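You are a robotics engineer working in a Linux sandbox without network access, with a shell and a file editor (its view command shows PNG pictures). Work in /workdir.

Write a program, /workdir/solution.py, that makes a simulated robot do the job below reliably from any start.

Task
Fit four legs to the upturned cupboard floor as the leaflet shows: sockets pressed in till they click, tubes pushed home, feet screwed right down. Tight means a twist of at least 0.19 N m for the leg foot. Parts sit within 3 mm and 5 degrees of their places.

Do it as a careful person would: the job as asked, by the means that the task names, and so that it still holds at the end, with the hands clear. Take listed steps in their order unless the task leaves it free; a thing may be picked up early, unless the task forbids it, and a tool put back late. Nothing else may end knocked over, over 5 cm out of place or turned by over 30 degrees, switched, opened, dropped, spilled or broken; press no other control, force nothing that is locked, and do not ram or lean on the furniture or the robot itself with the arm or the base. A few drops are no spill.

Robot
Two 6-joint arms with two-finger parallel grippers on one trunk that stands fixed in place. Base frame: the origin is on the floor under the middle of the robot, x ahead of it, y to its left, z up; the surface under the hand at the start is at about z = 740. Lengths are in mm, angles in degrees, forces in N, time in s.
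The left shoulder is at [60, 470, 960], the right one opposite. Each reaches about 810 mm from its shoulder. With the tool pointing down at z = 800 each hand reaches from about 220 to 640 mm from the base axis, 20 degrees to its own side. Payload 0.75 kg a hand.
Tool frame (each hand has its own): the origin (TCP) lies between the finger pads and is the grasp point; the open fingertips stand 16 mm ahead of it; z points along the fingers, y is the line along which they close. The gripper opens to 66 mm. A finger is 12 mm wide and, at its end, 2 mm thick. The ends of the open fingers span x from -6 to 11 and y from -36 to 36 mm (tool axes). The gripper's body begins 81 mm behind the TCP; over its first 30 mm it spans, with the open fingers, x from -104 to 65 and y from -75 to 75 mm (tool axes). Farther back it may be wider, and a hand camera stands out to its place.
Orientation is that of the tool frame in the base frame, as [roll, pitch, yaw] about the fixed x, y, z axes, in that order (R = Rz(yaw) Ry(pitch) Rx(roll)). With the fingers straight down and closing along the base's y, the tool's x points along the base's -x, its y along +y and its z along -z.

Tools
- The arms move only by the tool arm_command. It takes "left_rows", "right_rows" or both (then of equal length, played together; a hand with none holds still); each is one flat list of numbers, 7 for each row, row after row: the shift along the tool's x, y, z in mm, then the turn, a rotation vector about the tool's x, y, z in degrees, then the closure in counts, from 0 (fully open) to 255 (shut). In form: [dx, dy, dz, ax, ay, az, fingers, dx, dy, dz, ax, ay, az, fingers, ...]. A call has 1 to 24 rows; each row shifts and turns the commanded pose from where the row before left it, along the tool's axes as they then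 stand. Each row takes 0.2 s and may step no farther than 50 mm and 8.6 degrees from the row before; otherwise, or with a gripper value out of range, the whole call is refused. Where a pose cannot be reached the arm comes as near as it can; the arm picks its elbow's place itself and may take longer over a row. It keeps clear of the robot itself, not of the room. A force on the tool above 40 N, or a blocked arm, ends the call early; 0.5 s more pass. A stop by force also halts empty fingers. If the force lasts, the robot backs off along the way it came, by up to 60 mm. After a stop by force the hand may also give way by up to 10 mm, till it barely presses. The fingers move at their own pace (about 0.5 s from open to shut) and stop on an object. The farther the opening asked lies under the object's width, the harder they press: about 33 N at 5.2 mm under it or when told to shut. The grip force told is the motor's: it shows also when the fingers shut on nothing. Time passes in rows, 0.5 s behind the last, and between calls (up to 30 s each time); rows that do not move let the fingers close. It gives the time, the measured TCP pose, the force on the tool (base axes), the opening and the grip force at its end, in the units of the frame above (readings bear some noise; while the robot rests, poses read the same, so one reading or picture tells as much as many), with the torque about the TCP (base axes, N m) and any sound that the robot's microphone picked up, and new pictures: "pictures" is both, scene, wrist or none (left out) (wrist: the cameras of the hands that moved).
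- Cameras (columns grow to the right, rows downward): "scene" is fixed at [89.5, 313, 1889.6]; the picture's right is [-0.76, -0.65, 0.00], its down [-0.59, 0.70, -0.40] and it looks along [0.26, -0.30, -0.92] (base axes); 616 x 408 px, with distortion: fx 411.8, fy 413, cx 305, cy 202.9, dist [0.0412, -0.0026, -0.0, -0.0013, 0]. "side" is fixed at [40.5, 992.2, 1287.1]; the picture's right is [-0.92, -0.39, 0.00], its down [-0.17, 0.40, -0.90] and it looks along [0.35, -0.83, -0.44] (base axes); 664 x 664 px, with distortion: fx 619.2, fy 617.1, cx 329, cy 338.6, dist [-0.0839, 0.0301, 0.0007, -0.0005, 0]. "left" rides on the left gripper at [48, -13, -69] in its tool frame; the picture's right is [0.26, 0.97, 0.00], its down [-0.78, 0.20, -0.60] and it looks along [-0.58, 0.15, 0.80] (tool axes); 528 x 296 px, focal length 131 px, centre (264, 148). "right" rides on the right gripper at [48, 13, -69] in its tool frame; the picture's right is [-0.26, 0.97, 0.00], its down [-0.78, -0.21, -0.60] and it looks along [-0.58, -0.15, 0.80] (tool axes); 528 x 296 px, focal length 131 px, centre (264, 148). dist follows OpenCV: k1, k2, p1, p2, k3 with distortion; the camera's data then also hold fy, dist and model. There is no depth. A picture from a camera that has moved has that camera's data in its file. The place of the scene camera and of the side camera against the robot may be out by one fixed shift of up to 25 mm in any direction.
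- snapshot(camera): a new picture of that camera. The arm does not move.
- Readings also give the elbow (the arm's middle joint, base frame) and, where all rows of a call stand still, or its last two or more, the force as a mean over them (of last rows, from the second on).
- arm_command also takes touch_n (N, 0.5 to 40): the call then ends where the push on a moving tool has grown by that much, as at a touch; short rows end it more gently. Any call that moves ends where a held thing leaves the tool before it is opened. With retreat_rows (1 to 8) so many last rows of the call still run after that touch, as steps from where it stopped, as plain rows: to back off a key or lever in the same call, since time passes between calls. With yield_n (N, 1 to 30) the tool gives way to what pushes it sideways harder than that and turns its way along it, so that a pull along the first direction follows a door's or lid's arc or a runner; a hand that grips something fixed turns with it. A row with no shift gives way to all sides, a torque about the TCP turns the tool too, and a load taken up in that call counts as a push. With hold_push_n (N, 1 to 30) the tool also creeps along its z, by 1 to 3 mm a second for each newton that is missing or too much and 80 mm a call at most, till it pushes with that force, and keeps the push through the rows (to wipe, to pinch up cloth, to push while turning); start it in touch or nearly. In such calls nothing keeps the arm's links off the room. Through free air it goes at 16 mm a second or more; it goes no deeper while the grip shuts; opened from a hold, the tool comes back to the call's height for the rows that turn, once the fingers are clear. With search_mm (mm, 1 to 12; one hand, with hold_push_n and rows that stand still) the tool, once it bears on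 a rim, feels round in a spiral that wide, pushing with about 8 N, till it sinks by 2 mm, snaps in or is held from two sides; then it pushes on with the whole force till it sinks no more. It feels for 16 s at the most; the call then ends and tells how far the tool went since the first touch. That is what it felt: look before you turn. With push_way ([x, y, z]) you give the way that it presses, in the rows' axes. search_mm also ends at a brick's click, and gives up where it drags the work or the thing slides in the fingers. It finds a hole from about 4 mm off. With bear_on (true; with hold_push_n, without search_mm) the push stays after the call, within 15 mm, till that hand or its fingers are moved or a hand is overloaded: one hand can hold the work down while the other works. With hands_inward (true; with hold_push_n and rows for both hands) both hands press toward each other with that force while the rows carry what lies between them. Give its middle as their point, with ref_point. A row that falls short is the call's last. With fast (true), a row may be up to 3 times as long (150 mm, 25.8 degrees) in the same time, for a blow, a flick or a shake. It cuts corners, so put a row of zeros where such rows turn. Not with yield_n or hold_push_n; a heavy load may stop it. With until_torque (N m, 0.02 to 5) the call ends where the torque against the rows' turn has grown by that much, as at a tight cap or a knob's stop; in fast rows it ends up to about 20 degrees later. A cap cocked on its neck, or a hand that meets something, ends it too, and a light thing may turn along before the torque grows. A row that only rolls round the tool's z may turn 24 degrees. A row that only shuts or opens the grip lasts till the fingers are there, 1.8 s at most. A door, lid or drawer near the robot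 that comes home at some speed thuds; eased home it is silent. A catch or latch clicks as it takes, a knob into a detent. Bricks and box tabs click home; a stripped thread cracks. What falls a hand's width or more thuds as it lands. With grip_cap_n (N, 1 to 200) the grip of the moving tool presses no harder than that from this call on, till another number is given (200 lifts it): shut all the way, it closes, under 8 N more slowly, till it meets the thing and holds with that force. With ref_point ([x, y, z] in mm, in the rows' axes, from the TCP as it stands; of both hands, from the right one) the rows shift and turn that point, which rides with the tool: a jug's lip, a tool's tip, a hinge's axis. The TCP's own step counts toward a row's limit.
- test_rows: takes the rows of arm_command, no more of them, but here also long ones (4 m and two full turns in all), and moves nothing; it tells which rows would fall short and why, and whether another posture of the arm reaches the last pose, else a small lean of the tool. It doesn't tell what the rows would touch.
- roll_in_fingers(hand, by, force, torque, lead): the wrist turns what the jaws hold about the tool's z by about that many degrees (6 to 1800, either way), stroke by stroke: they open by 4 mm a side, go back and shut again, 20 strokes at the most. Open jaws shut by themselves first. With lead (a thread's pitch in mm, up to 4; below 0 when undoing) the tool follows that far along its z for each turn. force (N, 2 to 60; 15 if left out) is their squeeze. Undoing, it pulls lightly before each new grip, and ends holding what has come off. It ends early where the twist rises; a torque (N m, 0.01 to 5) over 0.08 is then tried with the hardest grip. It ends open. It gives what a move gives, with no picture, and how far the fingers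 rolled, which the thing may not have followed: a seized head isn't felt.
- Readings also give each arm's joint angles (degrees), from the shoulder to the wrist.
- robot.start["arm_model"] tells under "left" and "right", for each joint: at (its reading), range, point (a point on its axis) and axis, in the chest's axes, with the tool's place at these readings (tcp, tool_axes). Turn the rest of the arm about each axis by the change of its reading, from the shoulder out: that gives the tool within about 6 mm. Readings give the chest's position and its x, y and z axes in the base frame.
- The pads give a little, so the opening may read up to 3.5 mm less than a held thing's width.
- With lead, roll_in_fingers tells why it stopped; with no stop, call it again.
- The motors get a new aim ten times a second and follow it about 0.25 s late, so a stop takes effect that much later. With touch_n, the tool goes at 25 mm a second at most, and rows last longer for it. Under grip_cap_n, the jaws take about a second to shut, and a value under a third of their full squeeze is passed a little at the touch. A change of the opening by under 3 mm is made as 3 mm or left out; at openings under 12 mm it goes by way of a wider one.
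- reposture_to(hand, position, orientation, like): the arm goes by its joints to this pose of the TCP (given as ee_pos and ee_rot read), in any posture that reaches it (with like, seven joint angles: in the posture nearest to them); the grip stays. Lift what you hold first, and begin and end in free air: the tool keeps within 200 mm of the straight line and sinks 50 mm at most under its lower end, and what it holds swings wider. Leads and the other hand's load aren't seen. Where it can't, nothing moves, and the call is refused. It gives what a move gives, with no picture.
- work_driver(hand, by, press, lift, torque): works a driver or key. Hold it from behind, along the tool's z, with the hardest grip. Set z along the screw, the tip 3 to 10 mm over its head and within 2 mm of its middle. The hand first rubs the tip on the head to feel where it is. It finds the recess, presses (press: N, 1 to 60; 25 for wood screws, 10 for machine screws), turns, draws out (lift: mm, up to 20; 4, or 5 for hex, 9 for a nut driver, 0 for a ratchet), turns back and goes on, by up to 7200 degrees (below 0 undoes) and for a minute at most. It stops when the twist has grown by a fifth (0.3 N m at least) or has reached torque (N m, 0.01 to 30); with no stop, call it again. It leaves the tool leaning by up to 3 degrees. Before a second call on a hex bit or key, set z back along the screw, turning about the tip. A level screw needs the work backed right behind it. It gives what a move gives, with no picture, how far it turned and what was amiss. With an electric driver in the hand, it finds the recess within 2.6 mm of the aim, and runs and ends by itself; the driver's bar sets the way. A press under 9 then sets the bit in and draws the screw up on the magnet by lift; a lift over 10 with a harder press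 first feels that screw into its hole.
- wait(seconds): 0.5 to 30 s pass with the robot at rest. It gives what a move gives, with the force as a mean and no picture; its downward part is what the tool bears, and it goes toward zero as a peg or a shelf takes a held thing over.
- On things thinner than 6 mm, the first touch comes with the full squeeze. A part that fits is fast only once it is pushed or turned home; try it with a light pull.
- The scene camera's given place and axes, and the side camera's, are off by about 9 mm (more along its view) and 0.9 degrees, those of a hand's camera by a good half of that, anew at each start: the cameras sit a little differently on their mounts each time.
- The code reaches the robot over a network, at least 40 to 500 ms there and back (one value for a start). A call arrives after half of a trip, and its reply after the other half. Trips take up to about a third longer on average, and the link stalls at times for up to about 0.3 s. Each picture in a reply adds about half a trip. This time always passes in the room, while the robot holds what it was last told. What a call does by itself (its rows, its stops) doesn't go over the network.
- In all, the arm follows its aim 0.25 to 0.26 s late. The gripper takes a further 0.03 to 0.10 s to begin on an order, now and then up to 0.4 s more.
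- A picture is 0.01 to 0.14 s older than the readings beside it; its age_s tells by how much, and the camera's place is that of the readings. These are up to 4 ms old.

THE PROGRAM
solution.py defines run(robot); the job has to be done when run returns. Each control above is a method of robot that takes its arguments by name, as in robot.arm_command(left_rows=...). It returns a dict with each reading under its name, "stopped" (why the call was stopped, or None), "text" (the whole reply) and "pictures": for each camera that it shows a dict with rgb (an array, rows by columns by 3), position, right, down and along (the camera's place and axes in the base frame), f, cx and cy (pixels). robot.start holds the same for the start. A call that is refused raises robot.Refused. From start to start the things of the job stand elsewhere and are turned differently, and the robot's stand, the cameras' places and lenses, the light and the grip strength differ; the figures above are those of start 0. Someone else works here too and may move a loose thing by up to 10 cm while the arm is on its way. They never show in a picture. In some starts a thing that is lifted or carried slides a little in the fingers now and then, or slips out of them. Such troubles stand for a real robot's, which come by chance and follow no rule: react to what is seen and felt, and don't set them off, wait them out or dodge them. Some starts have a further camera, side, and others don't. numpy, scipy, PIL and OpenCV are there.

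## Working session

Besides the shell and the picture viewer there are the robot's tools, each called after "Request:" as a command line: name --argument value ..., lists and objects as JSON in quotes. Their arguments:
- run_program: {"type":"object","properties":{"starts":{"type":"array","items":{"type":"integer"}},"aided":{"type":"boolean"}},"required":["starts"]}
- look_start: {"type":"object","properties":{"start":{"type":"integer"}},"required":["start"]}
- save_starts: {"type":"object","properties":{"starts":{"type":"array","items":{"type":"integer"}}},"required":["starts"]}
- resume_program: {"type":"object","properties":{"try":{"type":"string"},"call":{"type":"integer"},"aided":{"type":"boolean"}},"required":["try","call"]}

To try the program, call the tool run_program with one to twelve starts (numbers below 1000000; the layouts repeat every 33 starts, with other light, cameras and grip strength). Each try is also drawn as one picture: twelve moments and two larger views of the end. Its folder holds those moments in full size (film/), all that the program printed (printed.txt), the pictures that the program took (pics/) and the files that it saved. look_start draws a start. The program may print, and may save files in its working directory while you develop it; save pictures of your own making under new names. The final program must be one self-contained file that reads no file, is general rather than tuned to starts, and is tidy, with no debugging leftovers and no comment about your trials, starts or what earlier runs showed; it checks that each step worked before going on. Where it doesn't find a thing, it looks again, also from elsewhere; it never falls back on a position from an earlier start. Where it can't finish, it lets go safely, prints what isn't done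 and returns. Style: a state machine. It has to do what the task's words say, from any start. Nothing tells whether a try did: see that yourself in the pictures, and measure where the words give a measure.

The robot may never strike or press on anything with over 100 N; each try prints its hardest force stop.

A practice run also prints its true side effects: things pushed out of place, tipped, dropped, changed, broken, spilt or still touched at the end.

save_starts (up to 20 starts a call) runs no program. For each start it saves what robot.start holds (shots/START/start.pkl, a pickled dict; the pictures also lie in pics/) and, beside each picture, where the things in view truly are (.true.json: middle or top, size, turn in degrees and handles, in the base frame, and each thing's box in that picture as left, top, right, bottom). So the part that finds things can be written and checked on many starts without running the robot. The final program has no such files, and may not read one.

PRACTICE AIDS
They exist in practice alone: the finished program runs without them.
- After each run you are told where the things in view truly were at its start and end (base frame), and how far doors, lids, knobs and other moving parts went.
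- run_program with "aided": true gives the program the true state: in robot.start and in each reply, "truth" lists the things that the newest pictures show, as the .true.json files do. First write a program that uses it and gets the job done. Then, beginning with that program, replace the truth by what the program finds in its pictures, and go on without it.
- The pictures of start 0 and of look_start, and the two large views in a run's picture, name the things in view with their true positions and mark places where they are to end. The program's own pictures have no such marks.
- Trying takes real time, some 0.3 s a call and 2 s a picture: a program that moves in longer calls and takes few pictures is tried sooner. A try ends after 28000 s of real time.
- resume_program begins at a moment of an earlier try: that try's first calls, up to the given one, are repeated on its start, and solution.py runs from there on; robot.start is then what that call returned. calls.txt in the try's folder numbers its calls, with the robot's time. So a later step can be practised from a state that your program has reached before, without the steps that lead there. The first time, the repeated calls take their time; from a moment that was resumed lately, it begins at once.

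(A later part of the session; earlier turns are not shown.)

```bash
cd /workdir && cat src/d_parts.py src/e_calibration.py; grep '=== \|!!!' runs/032_start9/log.txt | sed -n '1,90p' | cut -c1-150
```

```text
# ---------------------------------------------------------------------------------------------
# The parts
# ---------------------------------------------------------------------------------------------

CIRCLE = np.array([heading(a) for a in np.arange(0, 360, 7.5)])


@dataclass(eq=False)
class Part:
    """A socket, tube or foot; its frame's z runs along its axis, upward when it is fitted."""
    kind: str
    frame: np.ndarray

    @property
    def centre(self):
        return self.frame[:3, 3]

    @property
    def axis(self):
        return self.frame[:3, 2]

    @property
    def tilt(self):
        return angle_between(self.axis, UP)

    def moved(self, motion):
        return Part(self.kind, motion @ self.frame)

    def solids(self, margin=0.0):
        """For each of its cylinders, points around both ends."""
        return [transform(self.frame, np.vstack([CIRCLE[::2] * (radius + margin) + UP * z
                                                 for z in (low - margin, high + margin)]))
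                for radius, low, high in SHAPES[self.kind]]

    def points(self):
        return np.vstack(self.solids())

    def distance(self, points):
        """How far points are from the part's surface; negative inside."""
        local = transform(inverse(self.frame), points)
        radius, low, high = SHAPES[self.kind].T
        sideways = np.hypot(local[..., 0], local[..., 1])[..., None] - radius
        lengthways = np.maximum(low - local[..., 2:], local[..., 2:] - high)
        outside = np.hypot(np.maximum(sideways, 0), np.maximum(lengthways, 0))
        return np.min(outside + np.minimum(np.maximum(sideways, lengthways), 0), axis=-1)

    def covers(self, view, pixels):
        """Whether the rays of these pixels meet the part."""
        origin = transform(inverse(self.frame), view.eye)
        rays = view.rays(pixels) @ self.frame[:3, :3]
        radius, low, high = SHAPES[self.kind].T
        flat = np.sum(rays[:, :2] ** 2, 1, keepdims=True) + 1e-12
        nearest = -(rays[:, :2] @ origin[:2])[:, None] / flat
        square = nearest ** 2 - (origin[:2] @ origin[:2] - radius ** 2) / flat
        half = np.sqrt(np.maximum(square, 0))
        ends = (np.stack([low, high])[:, None] - origin[2]) / (rays[:, 2:] + 1e-12)
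        return np.any(np.maximum(nearest - half, ends.min(0)) < np.minimum(nearest + half, ends.max(0)), axis=1)

    def edges(self, view, busy):
        """The part's outline against a lighter background."""
        eye = transform(inverse(self.frame), view.eye)
        away, towards = np.hypot(eye[0], eye[1]), np.degrees(np.arctan2(eye[1], eye[0]))
        points, tangents, middles = [], [], []
        for radius, low, high in SHAPES[self.kind]:
            count = len(points)
            for z in (low, high):
                points.append(CIRCLE * radius + UP * z)
                tangents.append(np.cross(UP, CIRCLE))
            if away > radius:
                heights = np.arange(low + 1.5, high, 3.0)[:, None] * UP
                for side in (-1, 1):
                    points.append(radius * heading(towards + side * np.degrees(np.arccos(radius / away))) + heights)
                    tangents.append(np.tile(UP, (len(heights), 1)))
            middles += [np.tile(UP * (low + high) / 2, (len(p), 1)) for p in points[count:]]
        points, middles = (transform(self.frame, np.vstack(p)) for p in (points, middles))
        edges = Edges.along(view, points, np.vstack(tangents) @ self.frame[:3, :3].T,
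                            view.project(points) - view.project(middles), RED, busy)
        pixels = view.project(edges.points)
        return edges.only(~self.covers(view, pixels + 0.4 * edges.normals)
                          & ~self.covers(view, pixels + 2.0 * edges.normals))


def standing(kind, x, y, z):
    return Part(kind, pose(None, (x, y, z)))


def resting(kind, tilt, direction, place):
    """A part that is tilted towards a direction and has its lowest point at the place's height."""
    part = Part(kind, pose(rot_z(direction) @ rot_y(tilt)))
    return Part(kind, shifted(part.frame, place - UP * part.points()[:, 2].min()))


def motion_between(old, new):
    """The least motion that takes one pose of a part to another."""
    return about(old.centre, turn_onto(old.axis, new.axis), new.centre - old.centre)


def outline_of(things):
    return [solid for thing in things for solid in thing.solids()]


def align_part(views, part, others, spread, reaches, axes=np.eye(3), floor=-np.inf):
    """Fits a part's outline, leaving out what is sunk in a floor or has other dark things by it."""
    busy = {id(view): view.blocked | view.mask(others, grow=3) for view in views}

    def outline(view, frame):
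        edges = Part(part.kind, frame).edges(view, busy[id(view)])
        return edges.only(edges.points[:, 2] > floor - 3)

    return align(views, outline, part.frame, part.centre, spread, reaches, axes)


# ---------------------------------------------------------------------------------------------
# What is known of the table and the things on it
# ---------------------------------------------------------------------------------------------

@dataclass(eq=False)
class Box:
    """A block between two corners in a frame."""
    frame: np.ndarray
    low: np.ndarray
    high: np.ndarray

    def solids(self, margin=0.0):
        return [transform(self.frame, box_corners(np.subtract(self.low, margin), np.add(self.high, margin)))]

    def distance(self, points):
        local = transform(inverse(self.frame), points)
        beyond = np.maximum(self.low - local, local - self.high)
        return np.linalg.norm(np.maximum(beyond, 0), axis=-1) + np.minimum(beyond.max(-1), 0)

    def lies_under(self, points, margin=0.0):
        local = transform(inverse(self.frame), points)
        return np.maximum(self.low - local, local - self.high)[..., :2].max(-1) < margin


ROBOT_DECK = Box(pose(), (-250, -650, 700), (174, 650, 835))


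def board_of(panel):
    return Box(panel, (*-BOARD_HALF, TABLE_Z - BOARD_Z), (*BOARD_HALF, 0.0))


def lip_of(panel):
    x, y = BOARD_HALF
    return Box(panel, (-x, -y - LIP_WIDTH, TABLE_Z - BOARD_Z), (x, -y, LIP_Z - BOARD_Z))


@dataclass
class World:
    """The panel's pose, the table's outline, the fixed things, and the loose and fitted parts.

    strokes counts the turns given to each foot, seated and tight hold the legs whose feet have got
    so far, and mishaps the tool poses at which something went wrong.
    """
    panel: np.ndarray
    table: np.ndarray
    racks: list = field(default_factory=list)
    leaflets: list = field(default_factory=list)
    loose: list = field(default_factory=list)
    legs: list = field(default_factory=lambda: [[] for _ in HOLES])
    strokes: collections.Counter = field(default_factory=collections.Counter)
    seated: set = field(default_factory=set)
    tight: set = field(default_factory=set)
    mishaps: list = field(default_factory=list)

    def hole(self, index, z=BOARD_Z):
        return transform(self.panel, (*HOLES[index], z - BOARD_Z))

    def corner_way(self, index):
        """The direction from a hole to its corner of the panel."""
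        return self.panel[:3, :3] @ unit((*np.sign(HOLES[index]), 0.0))

    def on_seat(self, part):
        """Whether a loose part stands in or on a seat."""
        return part.tilt < 15 and any(np.linalg.norm((part.centre - self.hole(k))[:2]) < 7 for k in range(len(HOLES)))

    def like(self, part):
        """The loose part that is about where and as this one is, or None."""
        for other in self.loose:
            if (other.kind == part.kind and np.linalg.norm(other.centre - part.centre) < 12
                    and angle_between(other.axis, part.axis) < 12):
                return other
        return None

    def missing(self):
        """How many parts are not accounted for."""
        counts = collections.Counter(part.kind for part in self.parts())
        return sum(max(0, len(HOLES) - counts[kind]) for kind in KINDS)

    def tasks(self):
        """What is still to be done, as (kind, hole), in the order of the leaflet."""
        return [(kind, hole) for kind in KINDS for hole, leg in enumerate(self.legs)
                if kind not in leg or (kind == "foot" and hole not in self.tight)]

    def fitted(self):
        return [standing(kind, *self.hole(index, FITTED_Z[kind]))
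                for index, leg in enumerate(self.legs) for kind in leg]

    def blocks(self):
        return [board_of(self.panel), lip_of(self.panel), ROBOT_DECK] + self.racks + self.leaflets

    def parts(self, but=None):
        """All parts, but for the one that is at the place of the given part."""
        return self.fitted() + [part for part in self.loose if not (but and np.linalg.norm(part.centre - but.centre) < 15)]

    def inside_table(self, points):
        """How far points are inside the table's outline."""
        along = unit(np.roll(self.table, -1, 0) - self.table)
        inward = np.cross(UP, along)
        return np.min(np.asarray(points) @ inward.T - np.sum(inward * self.table, 1), axis=-1)

    def floor(self, point):
        """The height of the surface under a point."""
        if board_of(self.panel).lies_under(point):
            return BOARD_Z
        return RACK_Z if any(rack.lies_under(point) for rack in self.racks) else TABLE_Z


# ---------------------------------------------------------------------------------------------
# Calibration of an arm and its camera
# ---------------------------------------------------------------------------------------------

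class Calibration:
    """Joint offsets, the shoulder's shift and the camera's seat, which the readings do not tell."""

    SPREAD = np.array([1, 1, 1, 3, 3, 3, 5, 5, 3, 0.6, 0.6, 0.6, 6, 6, 6], float)

    def __init__(self, shoulder, mount, values=None):
        self.given_shoulder, self.given_mount = shoulder, mount
        self.values = np.zeros(15) if values is None else values
        self.offsets = self.values[:6]
        self.shoulder = shoulder + self.values[6:9]
        self.mount = pose(from_rotvec(self.values[9:12]) @ mount[:3, :3], mount[:3, 3] + self.values[12:])

    def tool(self, q):
        return forward(self.shoulder, q + self.offsets)

    def joints(self, tool):
        return backward(self.shoulder, tool) - self.offsets

    def camera(self, q):
        return self.tool(q) @ self.mount

    def varied(self, values):
        return Calibration(self.given_shoulder, self.given_mount, values)

    def raised(self, height):
        return self.varied(self.values + height * np.eye(15)[8])


def fit_calibration(calibration, sightings, panel, panel_spread):
    """The calibration and panel pose that explain sightings (joints, camera pose, Fit) of the panel."""
    play = np.diag([0.15, 0.15, 0.15, 0.6, 0.6, 0.6]) ** 2
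    weights = [np.linalg.cholesky(np.linalg.inv(np.linalg.inv(fit.information + 1e-3 * np.eye(6)) + play)).T
               for _, _, fit in sightings]
    spread = np.r_[Calibration.SPREAD, panel_spread]

    def unpack(x):
        return calibration.varied(x[:15]), panel @ flat_pose(x[15], x[16], 0.0, x[17])

    def mismatches(x):
        model, frame = unpack(x)
        rows = []
        for (q, camera, fit), weight in zip(sightings, weights):
            motion = camera @ inverse(model.camera(q)) @ frame @ inverse(fit.frame)
            pivot = np.array([*camera[:2, 3], BOARD_Z])
            turn = np.degrees(cv2.Rodrigues(motion[:3, :3])[0].ravel())
            rows.append(weight @ np.r_[turn, transform(motion, pivot) - pivot])
        return np.array(rows)

    x, trust = np.r_[calibration.values, 0, 0, 0], np.ones(len(sightings))
    for _ in range(5):
        x = least_squares(lambda v: np.r_[(mismatches(v) * trust[:, None]).ravel(), v / spread], x, max_nfev=3).x
        sizes = np.linalg.norm(mismatches(x), axis=1)
        trust = 1 / np.sqrt(1 + (sizes / 3) ** 4)
    return (*unpack(x), int(np.sum(sizes < 5)))


def calibrate(calibration, shots, panel, panel_spread):
    """Calibrates an arm from shots (joints, picture) of the panel; also tells how many agree."""
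    agreeing = 0
    for rough in (True, False, False):
        sightings = []
        for q, picture in shots:
            view = View(picture, calibration.camera(q))
            view.block_hand(calibration.tool(q), FULL_OPENING, 5.0 if rough else 1.5)
            fit = align_panel(view, panel, 40) if rough else align_panel(view, panel, 0, tight=0.2)
            if fit.found > 50 and fit.share > 0.5:
                sightings.append((q, view.camera, fit))
        if len(sightings) < 4:
            return calibration, panel, 0
        calibration, panel, agreeing = fit_calibration(calibration, sightings, panel, panel_spread)
    return calibration, panel, agreeing
=== PREPARE call 0 t 0 
=== SURVEY call 51 t 110 
=== CHOOSE call 106 t 227 
=== SLIDE call 106 t 227 (array([418.4,  13.6]), array([503.4,  12.9]))
=== CHOOSE call 121 t 271 
=== SLIDE call 121 t 271 (array([418.4,  13.6]), array([481.5,  13.4]))
=== CHOOSE call 139 t 314 
=== PICK call 139 t 314 left sock(384.8,353.7,760.0 t0.0) pitch 0 open 60 -> hole 0
=== FIT call 150 t 336 
=== CHOOSE call 175 t 381 
=== PICK call 175 t 381 left sock(604.1,339.4,760.3 t0.0) pitch 0 open 60 -> hole 2
=== FIT call 189 t 408 
=== CHOOSE call 210 t 447 
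=== PICK call 210 t 447 left sock(508.6,338.4,759.6 t30.0) pitch -30 open 60 -> sock(420.0,-60.0,778.5 t0.0)
=== SET_DOWN call 224 t 472 
=== CHOOSE call 234 t 495 
=== PICK call 234 t 495 right sock(421.3,-63.7,777.3 t0.0) pitch 0 open 60 -> hole 1
=== FIT call 254 t 534 
=== CHOOSE call 279 t 580 
=== PICK call 279 t 580 left sock(718.5,300.4,759.2 t0.0) pitch 30 open 60 -> sock(440.0,-60.0,778.5 t0.0)
=== SET_DOWN call 293 t 609 
=== CHOOSE call 304 t 633 
=== PICK call 304 t 633 right sock(442.3,-62.2,778.6 t0.0) pitch 0 open 60 -> hole 3
!!! TROUBLE the fingers did not get down around the socket
=== RECOVER call 318 t 660 
=== CHOOSE call 329 t 676 
=== PICK call 329 t 676 right sock(443.0,-59.4,778.5 t0.0) pitch 0 open 60 -> hole 3
=== FIT call 340 t 697 
=== CHOOSE call 362 t 740 
=== PICK call 362 t 740 right tube(333.4,-247.1,800.8 t0.0) pitch 0 open 54 -> hole 1
=== FIT call 376 t 767 
=== CHOOSE call 399 t 807 
=== PICK call 399 t 807 right tube(465.3,-286.0,799.3 t0.0) pitch 0 open 54 -> hole 3
=== FIT call 412 t 831 
=== CHOOSE call 436 t 878 
=== PICK call 436 t 878 right tube(563.3,-333.8,800.0 t0.0) pitch 15 open 54 -> tube(420.0,40.0,818.0 t0.0)
=== SURVEY call 443 t 892 
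=== CHOOSE call 478 t 958 
=== PICK call 478 t 958 right tube(564.3,-334.4,799.3 t0.0) pitch 15 open 54 -> tube(420.0,40.0,818.0 t0.0)
=== SET_DOWN call 493 t 994 
=== CHOOSE call 503 t 1015 
=== PICK call 503 t 1015 left tube(422.7,43.4,817.1 t0.0) pitch 0 open 54 -> hole 0
=== FIT call 517 t 1044 
=== CHOOSE call 541 t 1086 
=== PICK call 541 t 1086 right tube(746.5,-361.9,795.3 t0.0) pitch 38 open 54 -> tube(420.0,60.0,818.0 t0.0)
=== SET_DOWN call 560 t 1121 
=== CHOOSE call 570 t 1144 
=== PICK call 570 t 1144 left tube(419.7,61.0,817.8 t0.0) pitch 0 open 54 -> hole 2
=== FIT call 583 t 1170 
=== CHOOSE call 621 t 1245 
=== SLIDE call 621 t 1245 (array([428.3,   3.5]), array([430.7,   3.3]))
=== CHOOSE call 637 t 1281 
=== SLIDE call 637 t 1281 (array([428.3,   3.5]), array([430.8,   3.4]))
=== CHOOSE call 653 t 1317 
=== SLIDE call 653 t 1317 (array([423.4,   8.6]), array([424.0,   4.1]))
=== CHOOSE call 670 t 1355 
=== SLIDE call 670 t 1355 (array([423.4,   8.6]), array([424.2,   6.1]))
=== CHOOSE call 685 t 1386 
=== SLIDE call 685 t 1386 (array([423.4,   8.6]), array([424.2,   6.4]))
=== CHOOSE call 699 t 1415 
=== SLIDE call 699 t 1415 (array([423.4,   8.6]), array([424.2,   6.1]))
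=== CHOOSE call 714 t 1446 
=== SLIDE call 714 t 1446 (array([423.4,   8.6]), array([424.2,   6.7]))
=== CHOOSE call 726 t 1471 
=== SLIDE call 726 t 1471 (array([423.4,   8.6]), array([424.0,   6.4]))
=== CHOOSE call 741 t 1502 
=== SLIDE call 741 t 1502 (array([423.4,   8.6]), array([424.1,   6.4]))
=== CHOOSE call 756 t 1533 
=== SLIDE call 756 t 1533 (array([423.4,   8.6]), array([424.3,   6.3]))
=== CHOOSE call 770 t 1562 
=== SLIDE call 770 t 1562 (array([423.4,   8.6]), array([424.1,   6.2]))
=== CHOOSE call 785 t 1593 
=== SLIDE call 785 t 1593 (array([423.4,   8.6]), array([424.4,   6.6]))
=== CHOOSE call 798 t 1620 
=== SLIDE call 798 t 1620 (array([423.4,   8.6]), array([424.1,   6.9]))
=== CHOOSE call 812 t 1649 
=== SLIDE call 812 t 1649 (array([423.4,   8.6]), array([424.6,   6.7]))
=== CHOOSE call 828 t 1681 
=== SLIDE call 828 t 1681 (array([423.4,   8.6]), array([424.3,   7.0]))
=== CHOOSE call 842 t 1710 
=== SLIDE call 842 t 1710 (array([423.4,   8.6]), array([424.2,   6.9]))
=== CHOOSE call 855 t 1736 
=== SLIDE call 855 t 1736 (array([423.4,   8.6]), array([424.3,   7.1]))
=== CHOOSE call 870 t 1767 
=== SLIDE call 870 t 1767 (array([423.4,   8.6]), array([424.2,   6.9]))
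=== CHOOSE call 887 t 1802 
=== SLIDE call 887 t 1802 (array([423.4,   8.6]), array([424.4,   7.3]))
=== CHOOSE call 900 t 1828 
=== SLIDE call 900 t 1828 (array([423.4,   8.6]), array([424.2,   7.1]))
=== CHOOSE call 913 t 1856 
```

```bash
cd /workdir && cat src/b_kinematics.py | sed -n 1,45p; grep -n 'TRUE.*pane' runs/032_start9/log.txt | awk '{for(i=1;i<=NF;i++) if($i ~ /^pane/) print $1, $i, $(i+1), $(i+2)}' | awk '{k=$2 $4; if(k!=p) print; p=k}' | head -50
```

```text
# ---------------------------------------------------------------------------------------------
# Arm kinematics and the shape of the hand
# ---------------------------------------------------------------------------------------------

UPPER_ARM, FOREARM, WRIST_TO_TCP = 305.85, 300.0, 199.72
ELBOW_OFFSET = 11.27
FULL_OPENING = 66.0
FINGERTIP_Z = 15.5


def forward(shoulder, q):
    """The tool's pose at these joint angles."""
    plane = rot_z(q[0])
    forearm = plane @ rot_y(q[1] + q[2])
    tool = forearm @ rot_z(q[3]) @ rot_y(q[4]) @ rot_z(q[5])
    elbow = shoulder + plane @ rot_y(q[1] + ELBOW_OFFSET)[:, 2] * UPPER_ARM
    return pose(tool, elbow + forearm[:, 2] * FOREARM + tool[:, 2] * WRIST_TO_TCP)


def backward(shoulder, tool):
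    """The joint angles for a tool pose, elbow up; a pose out of reach gives a straight arm."""
    wrist = tool[:3, 3] - tool[:3, 2] * WRIST_TO_TCP - shoulder
    swing = np.degrees(np.arctan2(wrist[1], wrist[0]))
    cosine = (wrist @ wrist - UPPER_ARM ** 2 - FOREARM ** 2) / (2 * UPPER_ARM * FOREARM)
    bend = np.arccos(np.clip(cosine, -1, 1))
    lift = np.degrees(np.arctan2(np.hypot(wrist[0], wrist[1]), wrist[2])
                      - np.arctan2(FOREARM * np.sin(bend), UPPER_ARM + FOREARM * np.cos(bend)))
    bend = np.degrees(bend)
    rest = (rot_z(swing) @ rot_y(lift + bend)).T @ tool[:3, :3]
    hand = np.degrees([np.arctan2(rest[1, 2], rest[0, 2]), np.arccos(np.clip(rest[2, 2], -1, 1)),
                       np.arctan2(rest[2, 1], -rest[2, 0])])
    return np.array([swing, lift - ELBOW_OFFSET, bend + ELBOW_OFFSET, *hand])


def joint_torques(shoulder, q, force):
    """The joint torques (N m) with which the tool exerts a force."""
    here = forward(shoulder, q)[:3, 3]
    moved = np.array([forward(shoulder, q + step)[:3, 3] for step in np.eye(6) * 0.01])
    return (moved - here) @ force / np.radians(0.01) / 1000


def tool_down(azimuth, lean=0.0):
    """Fingers down, tips leaning towards the azimuth, the camera on the other side."""
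10: pane(510,9,758.0 t0 y-90)
167: pane(487,10,758.0 t0 y-94)
191: pane(438,-2,758.0 t0 y-87)
905: pane(431,1,758.0 t0 y-86)
1110: pane(432,1,758.0 t0 y-86)
1312: pane(432,2,758.0 t0 y-86)
1397: pane(426,4,758.0 t0 y-85)
1441: pane(426,6,758.0 t0 y-85)
1880: pane(427,6,758.0 t0 y-85)
2288: pane(427,7,758.0 t0 y-85)
```

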